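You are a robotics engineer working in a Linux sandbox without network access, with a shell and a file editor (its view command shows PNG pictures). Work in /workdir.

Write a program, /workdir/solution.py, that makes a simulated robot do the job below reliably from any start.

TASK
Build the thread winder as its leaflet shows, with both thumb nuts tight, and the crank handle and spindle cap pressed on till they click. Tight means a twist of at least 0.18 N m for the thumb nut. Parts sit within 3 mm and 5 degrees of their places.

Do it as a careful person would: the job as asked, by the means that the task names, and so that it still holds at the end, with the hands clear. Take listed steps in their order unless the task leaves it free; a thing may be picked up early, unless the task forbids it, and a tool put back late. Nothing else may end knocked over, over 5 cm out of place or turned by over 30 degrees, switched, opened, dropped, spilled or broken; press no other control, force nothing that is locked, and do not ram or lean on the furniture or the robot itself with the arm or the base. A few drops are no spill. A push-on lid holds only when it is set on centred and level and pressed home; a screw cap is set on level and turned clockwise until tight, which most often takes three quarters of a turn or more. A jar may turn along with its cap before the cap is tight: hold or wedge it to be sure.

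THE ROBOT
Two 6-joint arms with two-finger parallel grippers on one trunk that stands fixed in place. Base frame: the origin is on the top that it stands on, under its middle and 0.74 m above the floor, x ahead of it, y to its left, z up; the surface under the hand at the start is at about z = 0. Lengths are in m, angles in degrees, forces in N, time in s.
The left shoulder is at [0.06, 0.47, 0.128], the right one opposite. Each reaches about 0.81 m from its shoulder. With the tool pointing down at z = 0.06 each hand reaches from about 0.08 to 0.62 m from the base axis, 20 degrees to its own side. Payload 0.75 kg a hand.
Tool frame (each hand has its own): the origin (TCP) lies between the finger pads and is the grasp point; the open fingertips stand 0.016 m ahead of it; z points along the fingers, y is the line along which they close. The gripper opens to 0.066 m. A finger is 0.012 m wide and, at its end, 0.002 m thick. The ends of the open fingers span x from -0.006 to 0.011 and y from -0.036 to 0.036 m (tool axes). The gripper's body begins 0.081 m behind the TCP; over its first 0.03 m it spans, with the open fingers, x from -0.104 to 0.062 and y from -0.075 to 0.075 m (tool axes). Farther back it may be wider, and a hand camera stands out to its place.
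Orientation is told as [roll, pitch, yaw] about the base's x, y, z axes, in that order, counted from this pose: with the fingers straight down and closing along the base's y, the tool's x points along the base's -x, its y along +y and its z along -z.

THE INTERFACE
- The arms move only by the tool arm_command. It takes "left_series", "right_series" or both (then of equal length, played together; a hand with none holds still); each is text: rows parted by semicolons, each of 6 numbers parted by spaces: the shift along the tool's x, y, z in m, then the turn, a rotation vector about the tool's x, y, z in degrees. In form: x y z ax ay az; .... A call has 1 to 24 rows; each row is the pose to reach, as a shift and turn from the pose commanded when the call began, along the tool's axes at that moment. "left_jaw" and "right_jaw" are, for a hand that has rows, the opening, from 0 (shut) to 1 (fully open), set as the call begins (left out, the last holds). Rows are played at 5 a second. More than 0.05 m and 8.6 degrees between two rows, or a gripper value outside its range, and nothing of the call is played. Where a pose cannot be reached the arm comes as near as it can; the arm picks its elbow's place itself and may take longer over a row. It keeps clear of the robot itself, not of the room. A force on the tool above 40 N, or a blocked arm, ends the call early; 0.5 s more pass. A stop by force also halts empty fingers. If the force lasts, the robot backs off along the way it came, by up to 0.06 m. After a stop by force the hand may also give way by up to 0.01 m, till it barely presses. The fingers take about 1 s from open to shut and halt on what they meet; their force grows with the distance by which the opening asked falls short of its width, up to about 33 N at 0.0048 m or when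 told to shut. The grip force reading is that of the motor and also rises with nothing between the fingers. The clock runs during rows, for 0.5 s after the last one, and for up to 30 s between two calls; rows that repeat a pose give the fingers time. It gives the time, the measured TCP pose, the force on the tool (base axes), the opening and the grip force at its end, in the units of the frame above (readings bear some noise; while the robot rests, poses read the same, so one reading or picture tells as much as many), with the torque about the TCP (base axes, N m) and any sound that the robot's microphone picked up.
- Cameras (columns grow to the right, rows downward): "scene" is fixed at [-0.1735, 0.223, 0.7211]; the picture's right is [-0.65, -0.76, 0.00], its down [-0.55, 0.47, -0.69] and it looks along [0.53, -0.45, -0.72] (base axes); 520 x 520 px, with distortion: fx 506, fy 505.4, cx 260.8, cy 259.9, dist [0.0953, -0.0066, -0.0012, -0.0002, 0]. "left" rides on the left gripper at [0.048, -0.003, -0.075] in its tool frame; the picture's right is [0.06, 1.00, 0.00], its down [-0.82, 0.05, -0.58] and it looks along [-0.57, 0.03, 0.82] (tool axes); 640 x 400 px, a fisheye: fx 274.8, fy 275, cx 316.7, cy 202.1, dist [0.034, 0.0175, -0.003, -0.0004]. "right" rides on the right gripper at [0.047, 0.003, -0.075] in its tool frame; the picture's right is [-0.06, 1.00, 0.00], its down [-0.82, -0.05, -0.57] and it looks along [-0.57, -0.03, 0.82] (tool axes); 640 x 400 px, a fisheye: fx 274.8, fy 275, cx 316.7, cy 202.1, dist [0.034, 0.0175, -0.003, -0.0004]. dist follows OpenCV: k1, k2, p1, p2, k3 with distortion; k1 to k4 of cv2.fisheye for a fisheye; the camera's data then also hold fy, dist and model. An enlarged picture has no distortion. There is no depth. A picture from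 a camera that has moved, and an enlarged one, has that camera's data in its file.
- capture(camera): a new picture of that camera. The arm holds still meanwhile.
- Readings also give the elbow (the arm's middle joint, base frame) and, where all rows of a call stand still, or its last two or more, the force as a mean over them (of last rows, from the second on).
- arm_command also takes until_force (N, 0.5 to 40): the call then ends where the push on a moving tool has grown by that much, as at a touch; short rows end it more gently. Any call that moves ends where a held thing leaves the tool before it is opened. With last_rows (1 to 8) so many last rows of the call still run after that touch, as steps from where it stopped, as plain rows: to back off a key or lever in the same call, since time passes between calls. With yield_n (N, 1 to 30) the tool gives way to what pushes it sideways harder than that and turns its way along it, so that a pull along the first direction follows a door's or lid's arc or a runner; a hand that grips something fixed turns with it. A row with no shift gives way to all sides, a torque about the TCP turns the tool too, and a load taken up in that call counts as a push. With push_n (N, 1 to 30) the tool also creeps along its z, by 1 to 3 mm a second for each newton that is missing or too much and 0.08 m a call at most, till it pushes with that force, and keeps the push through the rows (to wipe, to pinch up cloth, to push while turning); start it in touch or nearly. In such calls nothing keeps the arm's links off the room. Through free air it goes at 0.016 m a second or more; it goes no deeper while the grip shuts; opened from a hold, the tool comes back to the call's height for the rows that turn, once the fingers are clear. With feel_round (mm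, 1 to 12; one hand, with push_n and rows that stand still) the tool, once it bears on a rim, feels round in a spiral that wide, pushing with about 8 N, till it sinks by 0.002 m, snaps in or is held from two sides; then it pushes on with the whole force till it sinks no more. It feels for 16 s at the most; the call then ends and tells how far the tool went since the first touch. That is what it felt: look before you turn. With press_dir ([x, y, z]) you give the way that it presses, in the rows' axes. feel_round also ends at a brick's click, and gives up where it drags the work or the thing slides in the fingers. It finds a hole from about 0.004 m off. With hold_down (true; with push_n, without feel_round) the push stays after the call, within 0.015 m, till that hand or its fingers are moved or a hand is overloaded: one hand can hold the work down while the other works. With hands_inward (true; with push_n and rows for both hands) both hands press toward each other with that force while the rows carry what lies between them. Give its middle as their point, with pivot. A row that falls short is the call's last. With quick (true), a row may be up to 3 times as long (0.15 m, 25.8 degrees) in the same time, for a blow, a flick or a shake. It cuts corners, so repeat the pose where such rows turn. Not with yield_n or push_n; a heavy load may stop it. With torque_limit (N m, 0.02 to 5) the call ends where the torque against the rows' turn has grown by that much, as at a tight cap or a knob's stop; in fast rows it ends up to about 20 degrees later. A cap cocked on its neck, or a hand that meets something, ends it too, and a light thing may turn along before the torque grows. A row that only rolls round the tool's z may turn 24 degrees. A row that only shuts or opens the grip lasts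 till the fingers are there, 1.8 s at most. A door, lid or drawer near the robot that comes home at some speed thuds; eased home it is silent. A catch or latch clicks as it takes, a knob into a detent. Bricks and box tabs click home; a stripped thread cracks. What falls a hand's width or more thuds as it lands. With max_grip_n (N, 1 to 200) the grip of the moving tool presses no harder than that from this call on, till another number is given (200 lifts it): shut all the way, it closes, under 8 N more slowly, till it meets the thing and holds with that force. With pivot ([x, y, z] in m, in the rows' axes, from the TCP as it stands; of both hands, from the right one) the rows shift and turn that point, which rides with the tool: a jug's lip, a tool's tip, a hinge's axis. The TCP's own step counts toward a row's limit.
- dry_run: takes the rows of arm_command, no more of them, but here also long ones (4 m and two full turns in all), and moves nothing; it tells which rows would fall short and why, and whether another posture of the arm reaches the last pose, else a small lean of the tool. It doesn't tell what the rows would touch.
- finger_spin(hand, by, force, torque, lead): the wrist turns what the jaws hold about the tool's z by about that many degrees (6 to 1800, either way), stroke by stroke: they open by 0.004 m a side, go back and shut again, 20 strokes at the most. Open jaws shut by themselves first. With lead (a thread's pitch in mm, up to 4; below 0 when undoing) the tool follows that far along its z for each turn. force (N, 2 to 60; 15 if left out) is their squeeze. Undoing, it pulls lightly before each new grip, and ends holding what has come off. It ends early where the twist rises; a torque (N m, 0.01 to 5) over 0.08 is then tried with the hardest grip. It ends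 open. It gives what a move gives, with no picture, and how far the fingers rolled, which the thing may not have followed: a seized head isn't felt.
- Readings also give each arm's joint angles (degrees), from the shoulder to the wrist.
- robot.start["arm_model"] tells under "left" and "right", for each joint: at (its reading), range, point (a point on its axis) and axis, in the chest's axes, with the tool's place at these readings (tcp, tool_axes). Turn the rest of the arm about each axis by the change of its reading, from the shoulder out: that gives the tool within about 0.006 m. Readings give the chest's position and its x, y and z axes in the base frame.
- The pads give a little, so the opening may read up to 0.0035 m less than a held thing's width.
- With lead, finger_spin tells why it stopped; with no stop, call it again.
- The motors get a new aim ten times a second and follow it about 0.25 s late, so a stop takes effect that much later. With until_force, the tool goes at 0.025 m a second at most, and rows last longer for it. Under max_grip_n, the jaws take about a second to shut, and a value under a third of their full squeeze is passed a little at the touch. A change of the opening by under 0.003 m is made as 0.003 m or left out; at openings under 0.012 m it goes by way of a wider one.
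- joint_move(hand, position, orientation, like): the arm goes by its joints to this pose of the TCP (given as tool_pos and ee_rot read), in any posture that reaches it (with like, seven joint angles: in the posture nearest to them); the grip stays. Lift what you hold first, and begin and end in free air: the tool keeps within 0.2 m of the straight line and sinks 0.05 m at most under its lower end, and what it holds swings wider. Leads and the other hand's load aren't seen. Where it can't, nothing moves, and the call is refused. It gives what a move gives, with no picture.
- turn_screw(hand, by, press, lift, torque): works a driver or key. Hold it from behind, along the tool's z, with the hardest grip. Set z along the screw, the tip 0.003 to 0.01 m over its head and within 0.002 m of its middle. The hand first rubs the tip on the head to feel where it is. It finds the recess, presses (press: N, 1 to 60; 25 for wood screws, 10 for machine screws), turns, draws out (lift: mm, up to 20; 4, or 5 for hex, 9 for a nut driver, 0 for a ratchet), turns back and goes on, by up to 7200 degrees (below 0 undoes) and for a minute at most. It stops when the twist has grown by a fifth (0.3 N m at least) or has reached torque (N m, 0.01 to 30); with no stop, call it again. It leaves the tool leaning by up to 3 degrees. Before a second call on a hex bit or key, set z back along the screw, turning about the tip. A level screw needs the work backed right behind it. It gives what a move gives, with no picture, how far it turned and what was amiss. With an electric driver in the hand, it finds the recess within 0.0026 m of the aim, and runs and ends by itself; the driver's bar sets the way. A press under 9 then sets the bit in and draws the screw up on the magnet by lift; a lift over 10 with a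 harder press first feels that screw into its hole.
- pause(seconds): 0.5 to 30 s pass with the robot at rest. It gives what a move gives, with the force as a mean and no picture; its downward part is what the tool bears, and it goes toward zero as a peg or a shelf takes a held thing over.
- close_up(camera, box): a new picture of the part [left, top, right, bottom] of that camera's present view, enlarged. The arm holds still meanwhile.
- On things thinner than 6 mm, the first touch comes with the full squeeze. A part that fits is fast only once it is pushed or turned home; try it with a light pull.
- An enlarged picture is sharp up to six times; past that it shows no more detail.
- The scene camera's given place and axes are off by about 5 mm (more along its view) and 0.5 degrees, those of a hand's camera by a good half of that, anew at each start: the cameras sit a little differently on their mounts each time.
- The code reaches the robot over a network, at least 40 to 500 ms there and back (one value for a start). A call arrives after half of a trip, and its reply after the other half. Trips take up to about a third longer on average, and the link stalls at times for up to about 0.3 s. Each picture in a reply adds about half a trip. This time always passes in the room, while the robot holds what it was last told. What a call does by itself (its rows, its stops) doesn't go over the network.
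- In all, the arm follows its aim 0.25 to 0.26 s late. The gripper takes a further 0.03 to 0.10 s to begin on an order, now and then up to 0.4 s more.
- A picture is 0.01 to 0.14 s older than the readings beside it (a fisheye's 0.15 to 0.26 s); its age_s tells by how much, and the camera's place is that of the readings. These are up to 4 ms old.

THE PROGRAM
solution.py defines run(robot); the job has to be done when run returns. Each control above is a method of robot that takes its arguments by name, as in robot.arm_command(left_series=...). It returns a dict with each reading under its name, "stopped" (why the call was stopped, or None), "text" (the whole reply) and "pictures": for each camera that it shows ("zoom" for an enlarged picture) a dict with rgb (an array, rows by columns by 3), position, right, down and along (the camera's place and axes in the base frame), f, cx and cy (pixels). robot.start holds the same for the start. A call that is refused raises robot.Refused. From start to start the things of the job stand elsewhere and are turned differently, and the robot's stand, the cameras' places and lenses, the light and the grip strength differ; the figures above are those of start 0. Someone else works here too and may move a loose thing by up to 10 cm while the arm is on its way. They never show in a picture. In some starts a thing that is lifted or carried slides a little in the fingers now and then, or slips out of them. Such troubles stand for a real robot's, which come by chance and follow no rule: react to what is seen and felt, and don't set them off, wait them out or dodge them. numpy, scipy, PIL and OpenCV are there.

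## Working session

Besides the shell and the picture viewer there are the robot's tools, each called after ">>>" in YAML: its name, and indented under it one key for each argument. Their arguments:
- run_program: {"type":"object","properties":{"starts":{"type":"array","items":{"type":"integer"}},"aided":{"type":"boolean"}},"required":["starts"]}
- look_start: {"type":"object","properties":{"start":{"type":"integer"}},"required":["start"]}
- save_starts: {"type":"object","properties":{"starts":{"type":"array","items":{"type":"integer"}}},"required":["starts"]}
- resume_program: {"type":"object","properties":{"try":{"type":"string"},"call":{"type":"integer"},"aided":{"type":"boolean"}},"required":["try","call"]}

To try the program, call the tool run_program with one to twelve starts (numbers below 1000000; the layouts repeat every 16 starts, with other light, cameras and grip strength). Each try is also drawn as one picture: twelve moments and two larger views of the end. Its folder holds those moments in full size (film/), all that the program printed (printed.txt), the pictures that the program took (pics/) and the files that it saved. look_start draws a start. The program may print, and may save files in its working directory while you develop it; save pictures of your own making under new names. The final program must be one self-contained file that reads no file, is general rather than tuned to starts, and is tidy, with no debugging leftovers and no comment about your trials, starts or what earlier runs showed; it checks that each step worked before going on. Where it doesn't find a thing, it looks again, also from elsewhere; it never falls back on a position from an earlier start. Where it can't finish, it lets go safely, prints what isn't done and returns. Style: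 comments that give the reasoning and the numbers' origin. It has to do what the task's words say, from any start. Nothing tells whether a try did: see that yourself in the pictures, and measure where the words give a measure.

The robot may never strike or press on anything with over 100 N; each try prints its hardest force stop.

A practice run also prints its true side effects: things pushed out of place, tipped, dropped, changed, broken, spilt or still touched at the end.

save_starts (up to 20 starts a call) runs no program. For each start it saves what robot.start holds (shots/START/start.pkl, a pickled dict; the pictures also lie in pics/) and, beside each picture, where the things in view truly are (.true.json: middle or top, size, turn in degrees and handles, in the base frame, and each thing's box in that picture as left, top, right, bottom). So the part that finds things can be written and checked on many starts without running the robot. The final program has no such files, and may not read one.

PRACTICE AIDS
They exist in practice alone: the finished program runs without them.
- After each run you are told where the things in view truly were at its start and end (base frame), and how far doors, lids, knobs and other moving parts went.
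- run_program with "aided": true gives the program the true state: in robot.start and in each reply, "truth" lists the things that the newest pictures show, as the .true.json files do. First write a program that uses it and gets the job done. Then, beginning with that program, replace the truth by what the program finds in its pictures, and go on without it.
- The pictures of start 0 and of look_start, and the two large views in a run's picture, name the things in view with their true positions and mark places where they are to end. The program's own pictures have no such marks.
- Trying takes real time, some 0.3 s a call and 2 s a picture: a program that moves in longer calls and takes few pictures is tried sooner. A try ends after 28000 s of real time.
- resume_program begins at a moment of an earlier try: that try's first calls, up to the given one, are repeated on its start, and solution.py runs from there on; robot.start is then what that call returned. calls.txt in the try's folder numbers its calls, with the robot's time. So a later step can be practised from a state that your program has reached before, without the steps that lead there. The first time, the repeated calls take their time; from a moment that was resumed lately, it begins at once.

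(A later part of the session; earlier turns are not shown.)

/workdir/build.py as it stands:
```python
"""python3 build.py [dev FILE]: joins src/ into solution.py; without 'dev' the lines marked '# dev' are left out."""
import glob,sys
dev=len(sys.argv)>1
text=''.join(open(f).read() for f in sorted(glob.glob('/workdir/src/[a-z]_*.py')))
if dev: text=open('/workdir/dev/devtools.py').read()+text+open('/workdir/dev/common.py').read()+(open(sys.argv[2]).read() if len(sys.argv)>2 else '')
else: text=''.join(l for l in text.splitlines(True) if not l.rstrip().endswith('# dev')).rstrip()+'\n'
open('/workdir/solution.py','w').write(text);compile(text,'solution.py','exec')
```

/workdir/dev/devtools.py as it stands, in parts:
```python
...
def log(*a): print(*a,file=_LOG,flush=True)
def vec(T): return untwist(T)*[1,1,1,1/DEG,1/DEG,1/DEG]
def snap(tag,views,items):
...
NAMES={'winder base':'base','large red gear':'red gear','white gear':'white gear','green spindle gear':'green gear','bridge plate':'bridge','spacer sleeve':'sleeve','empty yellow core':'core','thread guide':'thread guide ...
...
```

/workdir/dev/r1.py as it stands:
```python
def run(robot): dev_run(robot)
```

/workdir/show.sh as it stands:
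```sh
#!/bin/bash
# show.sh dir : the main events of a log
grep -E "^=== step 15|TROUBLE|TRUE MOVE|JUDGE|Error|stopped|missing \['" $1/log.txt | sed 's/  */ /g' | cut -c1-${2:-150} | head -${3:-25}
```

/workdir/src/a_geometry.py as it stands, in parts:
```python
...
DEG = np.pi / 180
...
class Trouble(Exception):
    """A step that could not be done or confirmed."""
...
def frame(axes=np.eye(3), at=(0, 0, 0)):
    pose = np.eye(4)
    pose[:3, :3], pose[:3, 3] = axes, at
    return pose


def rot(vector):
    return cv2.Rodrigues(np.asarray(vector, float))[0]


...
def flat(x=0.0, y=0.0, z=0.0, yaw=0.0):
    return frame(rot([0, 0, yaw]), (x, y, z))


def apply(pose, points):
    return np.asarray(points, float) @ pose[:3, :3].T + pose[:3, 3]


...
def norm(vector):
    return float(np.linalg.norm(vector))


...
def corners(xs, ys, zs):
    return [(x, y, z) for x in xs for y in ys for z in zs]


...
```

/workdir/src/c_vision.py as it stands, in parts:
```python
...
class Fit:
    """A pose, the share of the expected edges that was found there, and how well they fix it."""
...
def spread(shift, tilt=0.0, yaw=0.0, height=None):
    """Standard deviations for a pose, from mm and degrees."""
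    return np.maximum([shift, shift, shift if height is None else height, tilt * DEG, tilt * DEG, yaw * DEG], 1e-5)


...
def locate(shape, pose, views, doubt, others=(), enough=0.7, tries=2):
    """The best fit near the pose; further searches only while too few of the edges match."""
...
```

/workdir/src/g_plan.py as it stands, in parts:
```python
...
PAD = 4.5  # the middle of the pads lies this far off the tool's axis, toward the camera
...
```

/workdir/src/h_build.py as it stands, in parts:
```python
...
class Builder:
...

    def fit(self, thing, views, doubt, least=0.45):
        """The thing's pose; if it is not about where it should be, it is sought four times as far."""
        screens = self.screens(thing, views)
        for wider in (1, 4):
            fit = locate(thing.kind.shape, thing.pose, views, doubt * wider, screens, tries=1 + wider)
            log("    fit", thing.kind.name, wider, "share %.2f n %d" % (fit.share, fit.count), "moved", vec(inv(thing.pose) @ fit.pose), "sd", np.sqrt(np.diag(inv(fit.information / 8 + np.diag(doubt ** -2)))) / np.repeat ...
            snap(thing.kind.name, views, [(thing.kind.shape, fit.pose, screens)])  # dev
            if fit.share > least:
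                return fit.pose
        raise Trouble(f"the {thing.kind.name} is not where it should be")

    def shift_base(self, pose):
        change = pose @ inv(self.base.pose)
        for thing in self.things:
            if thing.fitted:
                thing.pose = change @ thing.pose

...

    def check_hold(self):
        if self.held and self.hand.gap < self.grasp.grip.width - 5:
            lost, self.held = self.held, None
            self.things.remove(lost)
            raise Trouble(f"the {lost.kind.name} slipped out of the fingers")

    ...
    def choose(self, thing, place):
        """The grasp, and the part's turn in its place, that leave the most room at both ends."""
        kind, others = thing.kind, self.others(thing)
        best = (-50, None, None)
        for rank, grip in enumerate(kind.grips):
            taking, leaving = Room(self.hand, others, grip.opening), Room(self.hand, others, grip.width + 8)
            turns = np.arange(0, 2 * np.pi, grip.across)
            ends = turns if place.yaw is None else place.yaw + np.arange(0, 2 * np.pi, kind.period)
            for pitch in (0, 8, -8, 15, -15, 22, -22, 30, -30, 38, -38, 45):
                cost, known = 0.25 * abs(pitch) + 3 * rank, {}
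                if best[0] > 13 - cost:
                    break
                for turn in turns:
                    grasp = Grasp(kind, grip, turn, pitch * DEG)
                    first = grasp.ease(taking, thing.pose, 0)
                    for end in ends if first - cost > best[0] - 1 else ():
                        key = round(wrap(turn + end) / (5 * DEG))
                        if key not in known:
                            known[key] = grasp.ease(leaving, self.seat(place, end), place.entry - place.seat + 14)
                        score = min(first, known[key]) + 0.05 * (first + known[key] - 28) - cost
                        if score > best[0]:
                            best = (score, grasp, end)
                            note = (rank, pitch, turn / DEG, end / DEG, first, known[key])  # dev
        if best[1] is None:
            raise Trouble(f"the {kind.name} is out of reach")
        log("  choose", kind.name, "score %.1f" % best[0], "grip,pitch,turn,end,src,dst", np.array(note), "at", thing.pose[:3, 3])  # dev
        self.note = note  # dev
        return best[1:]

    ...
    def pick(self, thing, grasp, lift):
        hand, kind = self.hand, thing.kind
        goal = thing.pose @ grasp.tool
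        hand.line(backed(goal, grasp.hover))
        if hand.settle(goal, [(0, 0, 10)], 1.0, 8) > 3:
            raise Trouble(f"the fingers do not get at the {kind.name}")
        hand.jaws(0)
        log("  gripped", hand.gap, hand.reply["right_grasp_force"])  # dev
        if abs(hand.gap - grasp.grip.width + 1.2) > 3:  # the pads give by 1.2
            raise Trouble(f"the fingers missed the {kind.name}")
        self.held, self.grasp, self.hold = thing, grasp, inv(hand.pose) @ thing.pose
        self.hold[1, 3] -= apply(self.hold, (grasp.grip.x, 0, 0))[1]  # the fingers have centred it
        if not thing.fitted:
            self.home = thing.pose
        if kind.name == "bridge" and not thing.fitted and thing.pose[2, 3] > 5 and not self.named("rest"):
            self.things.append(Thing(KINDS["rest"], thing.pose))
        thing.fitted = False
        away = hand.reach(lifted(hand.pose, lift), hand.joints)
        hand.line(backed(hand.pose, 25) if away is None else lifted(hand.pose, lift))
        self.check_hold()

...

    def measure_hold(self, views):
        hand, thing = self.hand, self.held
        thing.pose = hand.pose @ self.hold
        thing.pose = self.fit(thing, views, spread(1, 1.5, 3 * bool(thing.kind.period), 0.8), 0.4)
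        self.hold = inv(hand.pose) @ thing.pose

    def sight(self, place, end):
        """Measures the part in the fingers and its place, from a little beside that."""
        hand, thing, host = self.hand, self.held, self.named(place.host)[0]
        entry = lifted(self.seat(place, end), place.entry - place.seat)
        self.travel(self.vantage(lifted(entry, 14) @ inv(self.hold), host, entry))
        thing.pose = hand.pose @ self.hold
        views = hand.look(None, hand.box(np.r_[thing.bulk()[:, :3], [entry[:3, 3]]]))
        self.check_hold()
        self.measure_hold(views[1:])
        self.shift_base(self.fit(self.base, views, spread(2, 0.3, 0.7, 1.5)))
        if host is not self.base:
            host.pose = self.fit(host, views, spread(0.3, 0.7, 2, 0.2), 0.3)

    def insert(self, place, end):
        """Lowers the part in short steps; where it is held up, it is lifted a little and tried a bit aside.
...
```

View /tmp/a.png

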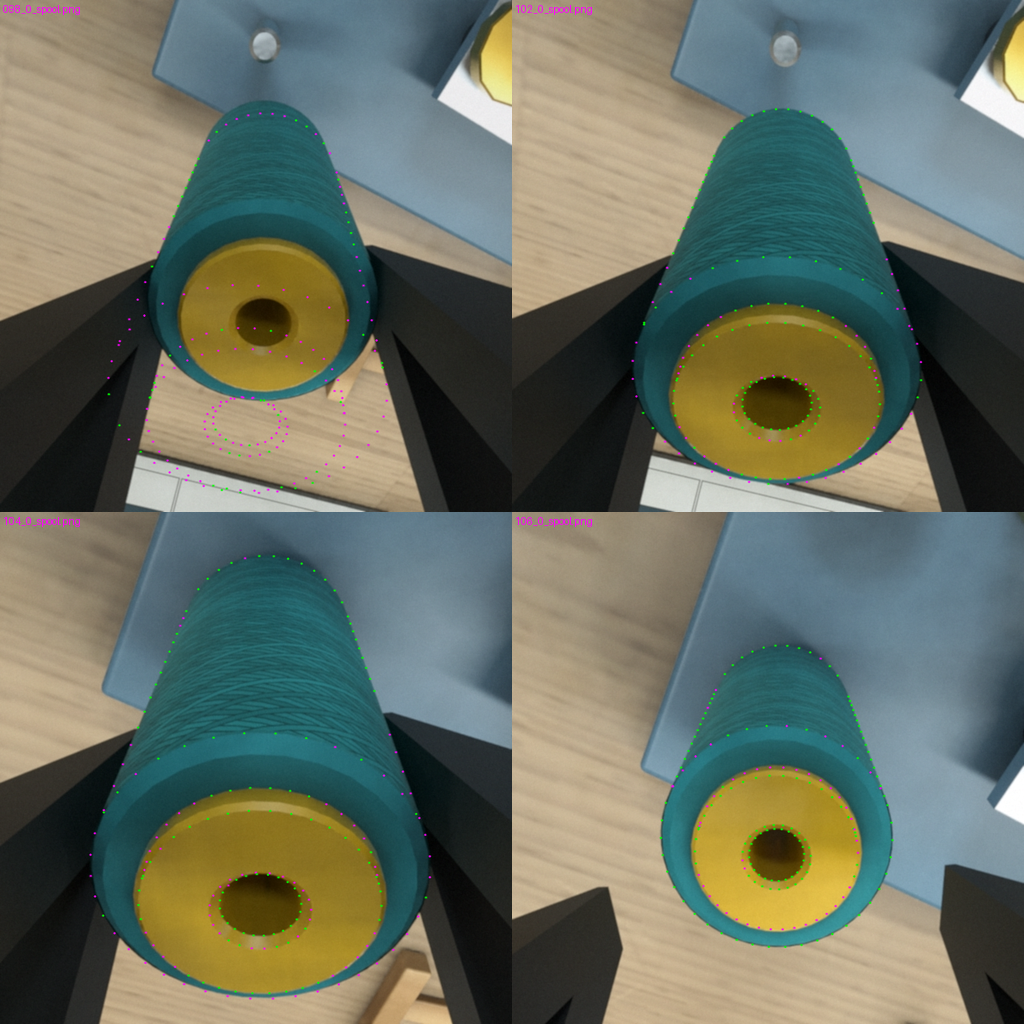

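```bash
cd /workdir; for r in 66 67 68 69; do grep -A3 -E "fit (crank|thumb nut|green gear|base) 1 share 0.([1-4]|5[0-5])" runs/042_start$r/log.txt | grep -v "play" | sed "s/  */ /g; s/^/$r/" | cut -c1-110; done
```

```text
66 fit crank 1 share 0.48 n 145 moved [ 1.76 -0.79 1.29 -1.47 -2.05 -0.35] sd [0.28 0.13 0.46 0.43 0.63 0.3 ]
66 snap 62 crank
66 down [ 1.13 -0.28 1.14 -1.44 -2.03 -0.48]
67 fit base 1 share 0.45 n 435 moved [ 0.49 0.54 0.44 0.19 -0.24 -0.35] sd [0.21 0.26 0.36 0.21 0.23 0.14]
67 snap 33 base
67 fit sleeve 1 share 0.91 n 121 moved [-0.38 0.14 -0.91 0.47 -0.34 0. ] sd [0.36 0.14 0.66 0.54 0.63 0. ]
67 snap 34 sleeve
67--
67 fit green gear 1 share 0.52 n 196 moved [-0.03 -0.53 0.05 -0.01 -0.15 -0. ] sd [0.22 0.25 0.2 0.17 0.16 2. 
67 snap 57 green gear
67--
67 fit crank 1 share 0.34 n 185 moved [ 0.44 1.93 -0.04 1.47 -0.74 2.51] sd [0.17 0.18 0.31 0.49 0.59 0.34]
67 snap 68 crank
67 fit crank 4 share 0.78 n 187 moved [ 0.1 4.27 0.14 1.88 -0.41 5.7 ] sd [0.14 0.09 0.21 0.29 0.51 0.24]
67 snap 69 crank
67--
67 fit crank 1 share 0.21 n 189 moved [ 0.86 -0.47 0.35 1.53 1.52 1.19] sd [0.19 0.2 0.43 0.72 0.77 0.31]
67 snap 72 crank
67 fit crank 4 share 0.60 n 202 moved [ 2.9 0.35 5.64 -10.8 -7.64 6.16] sd [0.08 0.11 0.15 0.31 0.38 0.29]
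67 snap 73 crank
67--
67 fit crank 1 share 0.33 n 214 moved [ 0.73 -0.43 1.87 -4.7 0.06 4.58] sd [0.16 0.21 0.25 0.53 0.65 0.56]
67 snap 77 crank
67 fit crank 4 share 0.58 n 212 moved [ 1.79 -1.71 3.43 -6.73 -4.48 1.36] sd [0.07 0.14 0.14 0.32 0.36 0.33]
67 snap 78 crank
67--
67 fit crank 1 share 0.33 n 224 moved [ 0.28 -0.57 2.72 -2.03 0.07 2.02] sd [0.15 0.2 0.43 0.59 0.65 0.44]
67 snap 80 crank
67 fit crank 4 share 0.78 n 227 moved [ 0.59 -0.03 0.28 -6.17 -4.76 -0.17] sd [0.11 0.17 0.27 0.39 0.47 0.37]
67 snap 81 crank
69 fit thumb nut 1 share 0.43 n 122 moved [ 1.17 -0.65 -1.4 -1.07 -0.79 0.67] sd [0.3 0.24 0.39 1.1 1.02 1.42]
69 snap 51 thumb nut
69 fit base 1 share 0.84 n 141 moved [-0.35 0.6 0.81 0.08 -0.13 0.03] sd [0.38 0.32 0.49 0.29 0.21 0.22]
69 snap 52 base
69--
69 fit thumb nut 1 share 0.24 n 121 moved [ 0.41 0.13 -0.71 0.74 -1.14 0.83] sd [0.34 0.28 0.47 1.25 1.16 1.73
69 snap 53 thumb nut
69 fit thumb nut 4 share 0.82 n 119 moved [ 2.09 0.31 0.11 -0.57 -20.55 -0.16] sd [0.26 0.14 0.26 0.58 0.47 1.
69 snap 54 thumb nut
```

```bash
cd /workdir; sed -n '/=== step 9/,/=== step 10/p' runs/042_start67/log.txt | grep -v "play\|snap" | sed "s/  */ /g; s/ sd .*//; s/ sag.*//" | cut -c1-110 | head -60; echo;  sed -n '/snap 50 /,/placed/p' runs/042_start69/log.txt | grep -v "play\|snap" | sed "s/  */ /g; s/ sd .*//; s/ sag.*//" | cut -c1-110 | head -40
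```

```text
=== step 9 crank call 834 t 1406.1 cpu 87
 choose crank score 10.9 grip,pitch,turn,end,src,dst [ 1. 0. 135. 0. 13.93 13.94] at [ 329.02 -522.98 -0.37]
 route rise 75 spare 5.2 ends [11.39 25.3 ]
 look again 0.7128947256021435
 fit crank 1 share 0.81 n 210 moved [ 0.1 -0.19 0.55 -0.28 0.13 -0.17]
 settle [1.56 1.55 0.91]
 gripped 16.5 28.9
 vantage 37 cost 0.39 (0, -25, 0)
 route rise 110 spare 2.8 ends [28.61 14. ]
 fit crank 1 share 0.34 n 185 moved [ 0.44 1.93 -0.04 1.47 -0.74 2.51]
 fit crank 4 share 0.78 n 187 moved [ 0.1 4.27 0.14 1.88 -0.41 5.7 ]
 fit base 1 share 0.97 n 63 moved [ 1.47 0.32 -0.41 0.01 -0.02 -0. ]
 fit red gear 1 share 0.67 n 390 moved [-0.32 0.2 -0.07 -0.28 0.06 0.15]
 settle [0.87 1.41 1.12 0.86 1.16 0.82]
 down 9.5 [-0.7 0.47 11.4 -0.03 0.06 0.26]
 down 5.0 [-2.24 0.8 8.45 0.16 0.48 -0.12]
 down 0.5 [-1.84 1.05 4.35 0.3 0.46 0.2 ]
 down 0.0 [-2.76 0.43 2.82 0.17 0.62 0.1 ]
 fit crank 1 share 0.21 n 189 moved [ 0.86 -0.47 0.35 1.53 1.52 1.19]
 fit crank 4 share 0.60 n 202 moved [ 2.9 0.35 5.64 -10.8 -7.64 6.16]
 down [ -0.09 1.06 8.37 -10.51 -6.99 6.31]
 vantage 37 cost 0.44 (14, -25, 0)
 route rise 0 spare 1.7 ends [10.57 14. ]
 fit crank 1 share 0.65 n 202 moved [ 0.02 -0.11 -0.04 -0.18 -0.07 -0.08]
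 fit base 1 share 1.00 n 48 moved [-0.22 0.09 0.09 -0.1 -0.11 0.03]
 fit red gear 1 share 0.82 n 388 moved [-0.13 -0.19 -0.04 0.36 0.01 0.02]
 settle [0.6 0.97 0.79 0.73 0.55 0.26]
 down 9.5 [-0.73 0.98 10.81 -0.11 0.26 -0.06]
 down 5.0 [-1.57 1.48 9.34 0.2 0.34 0.03]
 settle [0.57]
 down 7.8 [ 0.47 0.89 8.45 0.17 0.21 -0.39]
 down 3.3 [-1.49 1.28 6.42 0.24 0.48 -0.33]
 down 0.0 [-1.92 1.95 1.82 0.33 0.32 -0.16]
 fit crank 1 share 0.33 n 214 moved [ 0.73 -0.43 1.87 -4.7 0.06 4.58]
 fit crank 4 share 0.58 n 212 moved [ 1.79 -1.71 3.43 -6.73 -4.48 1.36]
 down [-0.04 0.1 5.13 -6.4 -4.16 1.2 ]
 fit base 1 share 0.98 n 91 moved [-0.6 -0.03 -0.42 -0.03 -0.06 -0.03]
 fit crank 1 share 0.33 n 224 moved [ 0.28 -0.57 2.72 -2.03 0.07 2.02]
 fit crank 4 share 0.78 n 227 moved [ 0.59 -0.03 0.28 -6.17 -4.76 -0.17]
 placed crank [ 0.6 -0.03 5.41 -6.12 -4.83 1.06]
 route rise 20 spare 1.7 ends [24.95 8.31]
 settle [1.48 1.8 1.02 1. 1.53 1.59]
 press 0 [-1.85 -1.05 -2.37 0.05 -0.3 0.2 ] [1.7, 0.3, 2.5] []
 press 6 [-0.83 -1.05 -1.88 0.05 -0.5 0.29] [3.0, 3.3, 13.9] []
 look again 0.9721744470651922
 fit base 1 share 1.00 n 140 moved [ 0.52 -0.3 0.76 -0.15 0.06 -0.02]
 fit crank 1 share 0.82 n 192 moved [-0.09 0.27 -5.77 0.14 0.1 2.68]
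 placed crank [-0.09 0.24 -0.36 0.14 0.1 3.78]
 pressed False
=== step 10 cap call 905 t 1497.2 cpu 94

 settle [0.64]
 gripped 25.2 19.9
 vantage 4 cost 0.57 (0, 0, 0)
 route rise 150 spare -1.4 ends [20.03 11.06]
 fit thumb nut 1 share 0.43 n 122 moved [ 1.17 -0.65 -1.4 -1.07 -0.79 0.67]
 fit base 1 share 0.84 n 141 moved [-0.35 0.6 0.81 0.08 -0.13 0.03]
 settle [0.8 0.41]
 down 10.1 [-2.07 0.53 13.56 0.13 0.41 0.14]
 down 5.6 [-1.66 -0.29 8.78 -0.03 0.49 -0.22]
 down 3.6 [-1.68 -0.13 8.63 0.08 0.57 -0.22]
 settle [1.62]
 down 7.1 [-1.34 -0.13 8.66 0.07 0.47 -0.32]
 down 3.6 [-1.57 0.2 8.55 0.07 0.49 -0.02]
 settle [1.98]
 down 7.0 [-1.19 -0.2 9.03 0.17 0.49 0.19]
 down 3.6 [-1.28 0.1 8.77 0.29 0.65 -0.21]
 settle [0.54]
 down 7.3 [-1.28 0.01 8.76 0.26 0.26 0.11]
 down 3.6 [-1.47 0.06 8.75 0.16 0.38 0.09]
 settle [1.25]
 down 7.3 [-1.46 0.16 8.68 -0.04 0.41 0.08]
 down 3.6 [-1.51 0.22 8.32 0.08 0.59 -0.03]
 settle [1.66]
 down 6.8 [-1.24 -0.26 8.46 0.17 0.36 -0.21]
 down 3.6 [-1.37 0. 8.32 0.28 0.45 -0.11]
 vantage 4 cost 0.57 (0, 0, 0)
 route rise 0 spare 2.0 ends [10.2 10.91]
 fit thumb nut 1 share 0.24 n 121 moved [ 0.41 0.13 -0.71 0.74 -1.14 0.83]
 fit thumb nut 4 share 0.82 n 119 moved [ 2.09 0.31 0.11 -0.57 -20.55 -0.16]
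 fit base 1 share 0.88 n 140 moved [-0.26 0.55 0.07 0.09 0.05 -0.07]
 settle [1.75 0.71 0.3 ]
 down 10.1 [ 0.5 0.17 10.86 0.03 -0.09 -0.08]
 down 5.6 [ 0.73 0.03 6.39 0.15 -0.02 -0.16]
 down 3.6 [ 0.75 0. 5.7 0.06 0.08 -0.34]
 fit thumb nut 1 share 0.78 n 121 moved [ 0.55 -0.04 0.82 -0.09 0.06 0.08]
 down [ 1.24 -0.03 6.56 -0.03 0.19 0.14]
 fit base 1 share 0.83 n 236 moved [ 0.84 0.24 -0.19 0.03 -0.15 -0.1 ]
 fit thumb nut 1 share 0.85 n 140 moved [ 0.26 -0.14 0.42 -0.01 0.51 0.17]
 placed thumb nut [ 0.29 -0.08 6.98 -0.01 0.51 0.31]
```

```bash
cd /workdir; cat > dev/edit.py <<'E'
# tiny patch helper: with Edit(path) as e: e.rep(a,b); e.between(a,b,new)
class Edit:
    def __init__(s,p): s.p='/workdir/src/'+p if '/' not in p else p;s.s=open(s.p).read()
    def __enter__(s): return s
    def __exit__(s,t,*a):
        if t is None: open(s.p,'w').write(s.s)
    def rep(s,a,b):
        assert a in s.s,a
        s.s=s.s.replace(a,b)
    def between(s,a,b,new):
        i=s.s.index(a);j=s.s.index(b,i) if b else len(s.s);s.s=s.s[:i]+new+s.s[j:]
E
cat >> dev/devtools.py <<'E'
def slidelog(b):
    t=b.hand.robot.truth
    if not t or not b.held: return
    c=apply(b.hand.pose@b.hold,(0,0,b.held.kind.height/2));T=[x for x in t if NAMES.get(x['name'])==b.held.kind.name]
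    if not T: return
    x=min(T,key=lambda x:norm(np.array(x['centre'])*1000-c));d=x['centre'][2]*1000-b.hand.pose[2,3]
    key=(id(b.grasp),);old=b.__dict__.get('_sl')
    if old and old[0]==key and abs(d-old[1])>2.5: log('  SLIDE',b.held.kind.name,'%.1f'%(d-old[1]),'true',x['centre'],x.get('foot_top_z'),'call',b.hand.robot.n,'gap',b.hand.gap)
    b._sl=(key,d,b.grasp)
E
python3 - <<'E'
import sys;sys.path.insert(0,'dev')
from edit import Edit
with Edit('h_build.py') as e:
    e.between('    def fit(self','    def shift_base','''    def fit(self, thing, views, doubt, least=0.45, guesses=()):
        """The thing's pose. A true fit matches 0.6 to 0.9 of the edges; with less, it is sought more widely."""
        screens, best = self.screens(thing, views), Fit(None)
        for pose, wider in [(thing.pose, 1), (thing.pose, 4)] + [(guess, 2) for guess in guesses]:
            fit = locate(thing.kind.shape, pose, views, doubt * wider, screens, tries=1 + wider)
            if fit.share > best.share + 0.1:
                best = fit
                log("    fit", thing.kind.name, wider, "share %.2f n %d" % (fit.share, fit.count), "moved", vec(inv(thing.pose) @ fit.pose), "sd", np.sqrt(np.diag(inv(fit.information / 8 + np.diag(doubt ** -2)))) / np.repeat([1, DEG], 3))  # dev
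            if best.share > 0.6:
                break
        snap(thing.kind.name, views, [(thing.kind.shape, thing.pose if best.pose is None else best.pose, screens)])  # dev
        if best.share < least:
            raise Trouble(f"the {thing.kind.name} is not where it should be")
        return best.pose

''')
    e.between('    def measure_hold','    def sight','''    def measure_hold(self, views):
        """The part may have slid along the pads, or swung about them."""
        hand, thing = self.hand, self.held
        thing.pose, pads = hand.pose @ self.hold, hand.pose @ flat(PAD, 0, 10)
        slides = sorted(corners([0], (0, -12, 12, -24, 24, -36, 36), (0, 4, 8, 12, 16, 20, 24, -4)), key=lambda s: abs(s[1]) / 2 + abs(s[2]))
        guesses = [pads @ frame(rot([0, swing * DEG, 0]), (0, 0, slide)) @ inv(pads) @ thing.pose for _, swing, slide in slides[1:]]
        thing.pose = self.fit(thing, views, spread(1, 1.5, 3 * bool(thing.kind.period), 0.8), 0.45, guesses)
        self.hold = inv(hand.pose) @ thing.pose

''')
    e.rep('''    def check_hold(self):
''','''    def check_hold(self):
        slidelog(self)  # dev
''')
    e.rep('''        thing.fitted = False
        away''','''        thing.fitted = False
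        slidelog(self)  # dev
        away''')
    e.rep("0.25 * abs(pitch) + 3 * rank","0.25 * abs(pitch) + 7 * rank")
E
sed -i 's/TROUBLE|TRUE MOVE|/TROUBLE|TRUE MOVE|SLIDE|/; s/stopped|missing/stopped in|missing/' show.sh; python3 build.py dev dev/r1.py
```

```text
(no output)
```

>>> run_program:
  starts: [70,71,72,73,74,75,76,77]
  aided: true

```text
start 70: the program ran to its end; ended at 1588 s after 977 calls; force stops 0; side effects: none; picture: runs/043_start70/film.png
truly, at the start (base frame, m): winder base middle [0.231, -0.203, 0.033], turned -85.0 degrees; large red gear middle [0.151, 0.032, 0.026], turned -123.0 degrees; white gear middle [0.28, 0.025, 0.006], turned -119.0 degrees; green spindle gear middle [0.435, 0.04, 0.05], turned -94.0 degrees; bridge plate middle [0.374, -0.184, 0.014], turned -102.0 degrees; spacer sleeve middle [0.346, 0.045, 0.009], turned -96.0 degrees; spacer sleeve middle [0.431, -0.034, 0.009], turned -112.0 degrees; empty yellow core middle [0.317, -0.399, 0.031], turned -97.0 degrees; thread guide middle [0.338, -0.446, 0.036], turned -77.0 degrees; tension disc middle [0.463, -0.259, 0.005], turned -92.0 degrees; tension disc middle [0.374, -0.392, 0.005], turned -104.0 degrees; teal thread spool middle [0.438, -0.442, 0.046], turned -123.0 degrees; thumb nut middle [0.462, -0.142, 0.007], turned 88.0 degrees; thumb nut middle [0.448, -0.211, 0.007], turned 96.0 degrees; crank handle middle [0.191, -0.436, 0.019], turned -101.0 degrees; spindle cap middle [0.264, -0.438, 0.008], turned 64.0 degrees
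truly, at the end (base frame, m): winder base middle [0.231, -0.203, 0.033], turned -85.0 degrees; large red gear middle [0.224, -0.121, 0.044], turned -64.0 degrees; white gear middle [0.23, -0.181, 0.024], turned 83.0 degrees; green spindle gear middle [0.233, -0.223, 0.068], turned -103.0 degrees; bridge plate middle [0.229, -0.164, 0.037], turned -85.0 degrees; spacer sleeve middle [0.22, -0.066, 0.024], turned -166.0 degrees; spacer sleeve middle [0.236, -0.261, 0.024], turned -81.0 degrees; empty yellow core middle [0.233, -0.223, 0.076], turned -3.0 degrees; thread guide middle [0.197, -0.296, 0.052], turned 66.0 degrees; tension disc middle [0.206, -0.338, 0.03], turned 106.0 degrees; tension disc middle [0.206, -0.338, 0.021], turned 141.0 degrees; teal thread spool middle [0.272, -0.324, 0.062], turned -89.0 degrees; thumb nut middle [0.236, -0.261, 0.047], turned -17.0 degrees; thumb nut middle [0.22, -0.067, 0.047], turned -168.0 degrees; crank handle middle [0.223, -0.103, 0.078], turned -85.0 degrees; spindle cap middle [0.233, -0.223, 0.116], turned 80.0 degrees
thread guide [-1.  -0.3  0. ] yaw -29

start 71: the program ran to its end; ended at 1470 s after 914 calls; force stops 0; side effects: none; picture: runs/043_start71/film.png
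truly, at the start (base frame, m): winder base middle [0.221, -0.215, 0.033], turned -75.0 degrees; large red gear middle [0.196, 0.023, 0.026], turned -99.0 degrees; white gear middle [0.336, 0.014, 0.006], turned -100.0 degrees; green spindle gear middle [0.446, 0.085, 0.05], turned -78.0 degrees; bridge plate middle [0.385, -0.201, 0.014], turned -99.0 degrees; spacer sleeve middle [0.433, -0.039, 0.009], turned -102.0 degrees; spacer sleeve middle [0.396, -0.051, 0.009], turned -99.0 degrees; empty yellow core middle [0.414, -0.407, 0.031], turned -93.0 degrees; thread guide middle [0.339, -0.451, 0.036], turned -107.0 degrees; tension disc middle [0.395, -0.347, 0.005], turned -113.0 degrees; tension disc middle [0.463, -0.389, 0.005], turned -82.0 degrees; teal thread spool middle [0.43, -0.474, 0.046], turned -95.0 degrees; thumb nut middle [0.456, -0.149, 0.007], turned 75.0 degrees; thumb nut middle [0.46, -0.207, 0.007], turned 76.0 degrees; crank handle middle [0.226, -0.44, 0.019], turned -76.0 degrees; spindle cap middle [0.296, -0.492, 0.008], turned 86.0 degrees
truly, at the end (base frame, m): winder base middle [0.221, -0.215, 0.033], turned -75.0 degrees; large red gear middle [0.2, -0.135, 0.044], turned -113.0 degrees; white gear middle [0.216, -0.193, 0.024], turned 116.0 degrees; green spindle gear middle [0.226, -0.234, 0.068], turned -61.0 degrees; bridge plate middle [0.211, -0.176, 0.037], turned -75.0 degrees; spacer sleeve middle [0.236, -0.27, 0.024], turned -74.0 degrees; spacer sleeve middle [0.187, -0.082, 0.024], turned -40.0 degrees; empty yellow core middle [0.227, -0.234, 0.076], turned -110.0 degrees; thread guide middle [0.204, -0.312, 0.052], turned -75.0 degrees; tension disc middle [0.22, -0.351, 0.021], turned -143.0 degrees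; tension disc middle [0.22, -0.352, 0.03], turned -173.0 degrees; teal thread spool middle [0.282, -0.327, 0.062], turned -66.0 degrees; thumb nut middle [0.187, -0.082, 0.047], turned -170.0 degrees; thumb nut middle [0.236, -0.271, 0.047], turned -26.0 degrees; crank handle middle [0.196, -0.117, 0.078], turned -76.0 degrees; spindle cap middle [0.226, -0.234, 0.116], turned 70.0 degrees
tension disc [-1.7 -0.5  0. ] yaw 0; spool [-1.2 -1.   0. ] yaw 0

start 72: the program ran to its end; ended at 1661 s after 992 calls; force stops 0; side effects: none; picture: runs/043_start72/film.png
truly, at the start (base frame, m): winder base middle [0.238, -0.214, 0.033], turned -70.0 degrees; large red gear middle [0.139, 0.012, 0.026], turned -92.0 degrees; white gear middle [0.302, 0.047, 0.006], turned -60.0 degrees; green spindle gear middle [0.49, 0.041, 0.05], turned -93.0 degrees; bridge plate middle [0.394, -0.193, 0.014], turned -92.0 degrees; spacer sleeve middle [0.395, 0.042, 0.009], turned -117.0 degrees; spacer sleeve middle [0.376, -0.026, 0.009], turned -126.0 degrees; empty yellow core middle [0.369, -0.469, 0.031], turned -71.0 degrees; thread guide middle [0.345, -0.418, 0.036], turned -119.0 degrees; tension disc middle [0.39, -0.357, 0.005], turned -76.0 degrees; tension disc middle [0.456, -0.347, 0.005], turned -89.0 degrees; teal thread spool middle [0.429, -0.468, 0.046], turned -61.0 degrees; thumb nut middle [0.46, -0.133, 0.007], turned 84.0 degrees; thumb nut middle [0.455, -0.232, 0.007], turned 79.0 degrees; crank handle middle [0.211, -0.46, 0.019], turned -52.0 degrees; spindle cap middle [0.388, -0.402, 0.008], turned 85.0 degrees
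truly, at the end (base frame, m): winder base middle [0.238, -0.214, 0.033], turned -70.0 degrees; large red gear middle [0.209, -0.136, 0.044], turned -2.0 degrees; white gear middle [0.23, -0.193, 0.024], turned 167.0 degrees; green spindle gear middle [0.245, -0.232, 0.068], turned -55.0 degrees; bridge plate middle [0.224, -0.177, 0.037], turned -70.0 degrees; spacer sleeve middle [0.259, -0.268, 0.024], turned -84.0 degrees; spacer sleeve middle [0.191, -0.085, 0.024], turned -75.0 degrees; empty yellow core middle [0.245, -0.232, 0.076], turned -34.0 degrees; thread guide middle [0.23, -0.313, 0.052], turned 111.0 degrees; tension disc middle [0.251, -0.35, 0.021], turned -100.0 degrees; tension disc middle [0.25, -0.35, 0.03], turned 112.0 degrees; teal thread spool middle [0.309, -0.319, 0.062], turned -25.0 degrees; thumb nut middle [0.258, -0.268, 0.047], turned -63.0 degrees; thumb nut middle [0.19, -0.085, 0.047], turned -49.0 degrees; crank handle middle [0.202, -0.119, 0.078], turned -68.0 degrees; spindle cap middle [0.245, -0.232, 0.117], turned 106.0 degrees
spool: the spool does not sit right
cap [-0.9  0.1  1.7] yaw 0; tension disc [-0.6  1.4  0. ] yaw 0; spool [-2.2 -0.1  0. ] yaw 0

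start 73: the program ran to its end; ended at 1631 s after 938 calls; force stops 0; side effects: none; picture: runs/043_start73/film.png
truly, at the start (base frame, m): winder base middle [0.251, -0.213, 0.033], turned -91.0 degrees; large red gear middle [0.217, 0.026, 0.026], turned -108.0 degrees; white gear middle [0.322, 0.019, 0.006], turned -67.0 degrees; green spindle gear middle [0.396, 0.057, 0.05], turned -92.0 degrees; bridge plate middle [0.37, -0.182, 0.014], turned -83.0 degrees; spacer sleeve middle [0.462, -0.019, 0.009], turned -73.0 degrees; spacer sleeve middle [0.459, -0.085, 0.009], turned -85.0 degrees; empty yellow core middle [0.332, -0.475, 0.031], turned -56.0 degrees; thread guide middle [0.352, -0.334, 0.036], turned -81.0 degrees; tension disc middle [0.437, -0.279, 0.005], turned -95.0 degrees; tension disc middle [0.39, -0.448, 0.005], turned -79.0 degrees; teal thread spool middle [0.397, -0.392, 0.046], turned -83.0 degrees; thumb nut middle [0.44, -0.137, 0.007], turned 110.0 degrees; thumb nut middle [0.452, -0.201, 0.007], turned 71.0 degrees; crank handle middle [0.234, -0.471, 0.019], turned -79.0 degrees; spindle cap middle [0.281, -0.5, 0.008], turned 96.0 degrees
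truly, at the end (base frame, m): winder base middle [0.251, -0.213, 0.033], turned -91.0 degrees; large red gear middle [0.252, -0.131, 0.044], turned -113.0 degrees; white gear middle [0.251, -0.19, 0.024], turned 146.0 degrees; green spindle gear middle [0.25, -0.233, 0.068], turned -105.0 degrees; bridge plate middle [0.251, -0.173, 0.037], turned -91.0 degrees; spacer sleeve middle [0.25, -0.271, 0.024], turned 1.0 degrees; spacer sleeve middle [0.252, -0.076, 0.024], turned -176.0 degrees; empty yellow core middle [0.251, -0.232, 0.076], turned 3.0 degrees; thread guide middle [0.208, -0.303, 0.052], turned 87.0 degrees; tension disc middle [0.214, -0.344, 0.03], turned 174.0 degrees; tension disc middle [0.214, -0.345, 0.021], turned 161.0 degrees; teal thread spool middle [0.28, -0.337, 0.062], turned -69.0 degrees; thumb nut middle [0.252, -0.076, 0.047], turned 52.0 degrees; thumb nut middle [0.25, -0.271, 0.047], turned -135.0 degrees; crank handle middle [0.251, -0.112, 0.078], turned -90.0 degrees; spindle cap middle [0.25, -0.233, 0.116], turned 171.0 degrees
white gear: the white gear is not where it should be
sleeve [ 0.1 -1.7  0. ] yaw 0; thumb nut [ 0.1 -1.7  0.4] yaw 0; core [-1.2 -0.   1.2] yaw 0; crank [ 0.4 -1.8  0.2] yaw 1; tension disc [-1.2  1.   0. ] yaw 0; spool [-1.7  0.3  0. ] yaw 0

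start 74: the program ran to its end; ended at 1898 s after 927 calls; force stops 0; side effects: none; picture: runs/043_start74/film.png
truly, at the start (base frame, m): winder base middle [0.267, -0.218, 0.033], turned -83.0 degrees; large red gear middle [0.107, -0.067, 0.026], turned -71.0 degrees; white gear middle [0.369, 0.011, 0.006], turned -101.0 degrees; green spindle gear middle [0.44, 0.088, 0.05], turned -115.0 degrees; bridge plate middle [0.396, -0.193, 0.014], turned -90.0 degrees; spacer sleeve middle [0.441, 0.035, 0.009], turned -100.0 degrees; spacer sleeve middle [0.463, -0.071, 0.009], turned -116.0 degrees; empty yellow core middle [0.303, -0.437, 0.031], turned -66.0 degrees; thread guide middle [0.374, -0.354, 0.036], turned -121.0 degrees; tension disc middle [0.457, -0.261, 0.005], turned -81.0 degrees; tension disc middle [0.441, -0.344, 0.005], turned -55.0 degrees; teal thread spool middle [0.406, -0.513, 0.046], turned -72.0 degrees; thumb nut middle [0.456, -0.133, 0.007], turned 87.0 degrees; thumb nut middle [0.458, -0.192, 0.007], turned 98.0 degrees; crank handle middle [0.201, -0.462, 0.019], turned -123.0 degrees; spindle cap middle [0.259, -0.496, 0.008], turned 102.0 degrees
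truly, at the end (base frame, m): winder base middle [0.267, -0.218, 0.033], turned -83.0 degrees; large red gear middle [0.256, -0.135, 0.044], turned 0.0 degrees; white gear middle [0.264, -0.195, 0.024], turned 108.0 degrees; green spindle gear middle [0.269, -0.237, 0.068], turned -126.0 degrees; bridge plate middle [0.262, -0.178, 0.037], turned -83.0 degrees; spacer sleeve middle [0.249, -0.082, 0.024], turned 148.0 degrees; spacer sleeve middle [0.274, -0.275, 0.024], turned -34.0 degrees; empty yellow core middle [0.27, -0.237, 0.076], turned -28.0 degrees; thread guide middle [0.237, -0.312, 0.052], turned 111.0 degrees; tension disc middle [0.248, -0.353, 0.03], turned 92.0 degrees; tension disc middle [0.248, -0.353, 0.021], turned 119.0 degrees; teal thread spool middle [0.313, -0.337, 0.062], turned -44.0 degrees; thumb nut middle [0.249, -0.082, 0.047], turned -35.0 degrees; thumb nut middle [0.274, -0.275, 0.047], turned -1.0 degrees; crank handle middle [0.254, -0.117, 0.078], turned -83.0 degrees; spindle cap middle [0.269, -0.237, 0.116], turned 139.0 degrees
sleeve [-0.1 -1.6  0. ] yaw 0; thumb nut [-0.1 -1.6  0.4] yaw 0; core [-1.   0.3  1.2] yaw 0; thread guide [-1.   0.5  0. ] yaw 14; spool [-1.5  0.3  0. ] yaw 0

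start 75: the program ran to its end; ended at 1603 s after 942 calls; force stops 0; side effects: none; picture: runs/043_start75/film.png
truly, at the start (base frame, m): winder base middle [0.224, -0.249, 0.033], turned -94.0 degrees; large red gear middle [0.162, -0.01, 0.026], turned -79.0 degrees; white gear middle [0.342, 0.007, 0.006], turned -105.0 degrees; green spindle gear middle [0.454, 0.081, 0.05], turned -82.0 degrees; bridge plate middle [0.366, -0.232, 0.014], turned -94.0 degrees; spacer sleeve middle [0.462, 0.006, 0.009], turned -56.0 degrees; spacer sleeve middle [0.414, -0.066, 0.009], turned -125.0 degrees; empty yellow core middle [0.258, -0.446, 0.031], turned -85.0 degrees; thread guide middle [0.424, -0.389, 0.036], turned -68.0 degrees; tension disc middle [0.446, -0.234, 0.005], turned -105.0 degrees; tension disc middle [0.353, -0.421, 0.005], turned -83.0 degrees; teal thread spool middle [0.334, -0.514, 0.046], turned -81.0 degrees; thumb nut middle [0.332, -0.07, 0.007], turned 98.0 degrees; thumb nut middle [0.429, -0.164, 0.007], turned 98.0 degrees; crank handle middle [0.207, -0.478, 0.019], turned -103.0 degrees; spindle cap middle [0.196, -0.541, 0.008], turned 61.0 degrees
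truly, at the end (base frame, m): winder base middle [0.224, -0.249, 0.033], turned -94.0 degrees; large red gear middle [0.23, -0.166, 0.044], turned -131.0 degrees; white gear middle [0.226, -0.226, 0.024], turned 97.0 degrees; green spindle gear middle [0.223, -0.269, 0.068], turned -81.0 degrees; bridge plate middle [0.226, -0.21, 0.037], turned -94.0 degrees; spacer sleeve middle [0.22, -0.306, 0.024], turned -45.0 degrees; spacer sleeve middle [0.234, -0.112, 0.024], turned -101.0 degrees; empty yellow core middle [0.223, -0.268, 0.076], turned -30.0 degrees; thread guide middle [0.176, -0.335, 0.052], turned 85.0 degrees; tension disc middle [0.179, -0.378, 0.03], turned 145.0 degrees; tension disc middle [0.179, -0.378, 0.021], turned -73.0 degrees; teal thread spool middle [0.246, -0.375, 0.062], turned -41.0 degrees; thumb nut middle [0.234, -0.112, 0.047], turned 75.0 degrees; thumb nut middle [0.22, -0.306, 0.047], turned -14.0 degrees; crank handle middle [0.231, -0.148, 0.078], turned -94.0 degrees; spindle cap middle [0.223, -0.269, 0.116], turned 146.0 degrees
white gear: the white gear is not where it should be
core [-1.2 -0.   1.2] yaw 0; thread guide [-1.5 -0.2  0. ] yaw -1

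start 76: the program ran to its end; ended at 1614 s after 878 calls; force stops 0; side effects: none; picture: runs/043_start76/film.png
truly, at the start (base frame, m): winder base middle [0.266, -0.23, 0.033], turned -94.0 degrees; large red gear middle [0.241, -0.007, 0.026], turned -88.0 degrees; white gear middle [0.389, -0.048, 0.006], turned -110.0 degrees; green spindle gear middle [0.49, 0.038, 0.05], turned -101.0 degrees; bridge plate middle [0.378, -0.206, 0.014], turned -90.0 degrees; spacer sleeve middle [0.427, 0.041, 0.009], turned -68.0 degrees; spacer sleeve middle [0.379, 0.023, 0.009], turned -102.0 degrees; empty yellow core middle [0.267, -0.426, 0.031], turned -62.0 degrees; thread guide middle [0.409, -0.416, 0.036], turned -82.0 degrees; tension disc middle [0.456, -0.273, 0.005], turned -86.0 degrees; tension disc middle [0.454, -0.409, 0.005], turned -111.0 degrees; teal thread spool middle [0.368, -0.529, 0.046], turned -53.0 degrees; thumb nut middle [0.44, -0.152, 0.007], turned 74.0 degrees; thumb nut middle [0.46, -0.214, 0.007], turned 92.0 degrees; crank handle middle [0.21, -0.443, 0.019], turned -111.0 degrees; spindle cap middle [0.32, -0.458, 0.008], turned 103.0 degrees
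truly, at the end (base frame, m): winder base middle [0.266, -0.23, 0.033], turned -94.0 degrees; large red gear middle [0.272, -0.147, 0.044], turned -86.0 degrees; white gear middle [0.268, -0.208, 0.024], turned 97.0 degrees; green spindle gear middle [0.265, -0.25, 0.068], turned -108.0 degrees; bridge plate middle [0.268, -0.19, 0.037], turned -94.0 degrees; spacer sleeve middle [0.262, -0.288, 0.024], turned -79.0 degrees; spacer sleeve middle [0.275, -0.093, 0.024], turned 150.0 degrees; empty yellow core middle [0.265, -0.25, 0.076], turned -21.0 degrees; thread guide middle [0.218, -0.317, 0.052], turned 85.0 degrees; tension disc middle [0.222, -0.36, 0.03], turned 106.0 degrees; tension disc middle [0.222, -0.359, 0.021], turned 36.0 degrees; teal thread spool middle [0.288, -0.356, 0.062], turned -11.0 degrees; thumb nut middle [0.275, -0.093, 0.047], turned -74.0 degrees; thumb nut middle [0.262, -0.287, 0.047], turned -15.0 degrees; crank handle middle [0.273, -0.129, 0.078], turned -95.0 degrees; spindle cap middle [0.265, -0.25, 0.116], turned 115.0 degrees
all within 1.5 mm

start 77: the program ran to its end; ended at 1704 s after 992 calls; force stops 0; side effects: none; picture: runs/043_start77/film.png
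truly, at the start (base frame, m): winder base middle [0.238, -0.231, 0.033], turned -71.0 degrees; large red gear middle [0.166, 0.026, 0.026], turned -108.0 degrees; white gear middle [0.36, -0.019, 0.006], turned -83.0 degrees; green spindle gear middle [0.474, 0.068, 0.05], turned -108.0 degrees; bridge plate middle [0.39, -0.185, 0.014], turned -90.0 degrees; spacer sleeve middle [0.356, 0.064, 0.009], turned -107.0 degrees; spacer sleeve middle [0.417, -0.026, 0.009], turned -87.0 degrees; empty yellow core middle [0.282, -0.432, 0.031], turned -65.0 degrees; thread guide middle [0.458, -0.405, 0.036], turned -102.0 degrees; tension disc middle [0.456, -0.28, 0.005], turned -92.0 degrees; tension disc middle [0.343, -0.469, 0.005], turned -123.0 degrees; teal thread spool middle [0.419, -0.482, 0.046], turned -94.0 degrees; thumb nut middle [0.462, -0.157, 0.007], turned 85.0 degrees; thumb nut middle [0.408, -0.326, 0.007], turned 73.0 degrees; crank handle middle [0.203, -0.469, 0.019], turned -88.0 degrees; spindle cap middle [0.376, -0.415, 0.008], turned 77.0 degrees
truly, at the end (base frame, m): winder base middle [0.238, -0.231, 0.033], turned -71.0 degrees; large red gear middle [0.212, -0.153, 0.044], turned -50.0 degrees; white gear middle [0.231, -0.21, 0.024], turned -150.0 degrees; green spindle gear middle [0.244, -0.25, 0.068], turned -86.0 degrees; bridge plate middle [0.225, -0.194, 0.037], turned -71.0 degrees; spacer sleeve middle [0.195, -0.101, 0.024], turned 77.0 degrees; spacer sleeve middle [0.257, -0.285, 0.024], turned -24.0 degrees; empty yellow core middle [0.244, -0.25, 0.076], turned -31.0 degrees; thread guide middle [0.227, -0.33, 0.052], turned -72.0 degrees; tension disc middle [0.247, -0.367, 0.03], turned 107.0 degrees; tension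 disc middle [0.247, -0.368, 0.021], turned -149.0 degrees; teal thread spool middle [0.306, -0.339, 0.062], turned -61.0 degrees; thumb nut middle [0.257, -0.286, 0.047], turned -78.0 degrees; thumb nut middle [0.194, -0.101, 0.047], turned 102.0 degrees; crank handle middle [0.206, -0.135, 0.078], turned -73.0 degrees; spindle cap middle [0.244, -0.25, 0.116], turned 140.0 degrees
thumb nut: the fingers missed the thumb nut
core [-0.3 -0.9  1.2] yaw 0; spool [-0.9 -1.8  0. ] yaw 0
```

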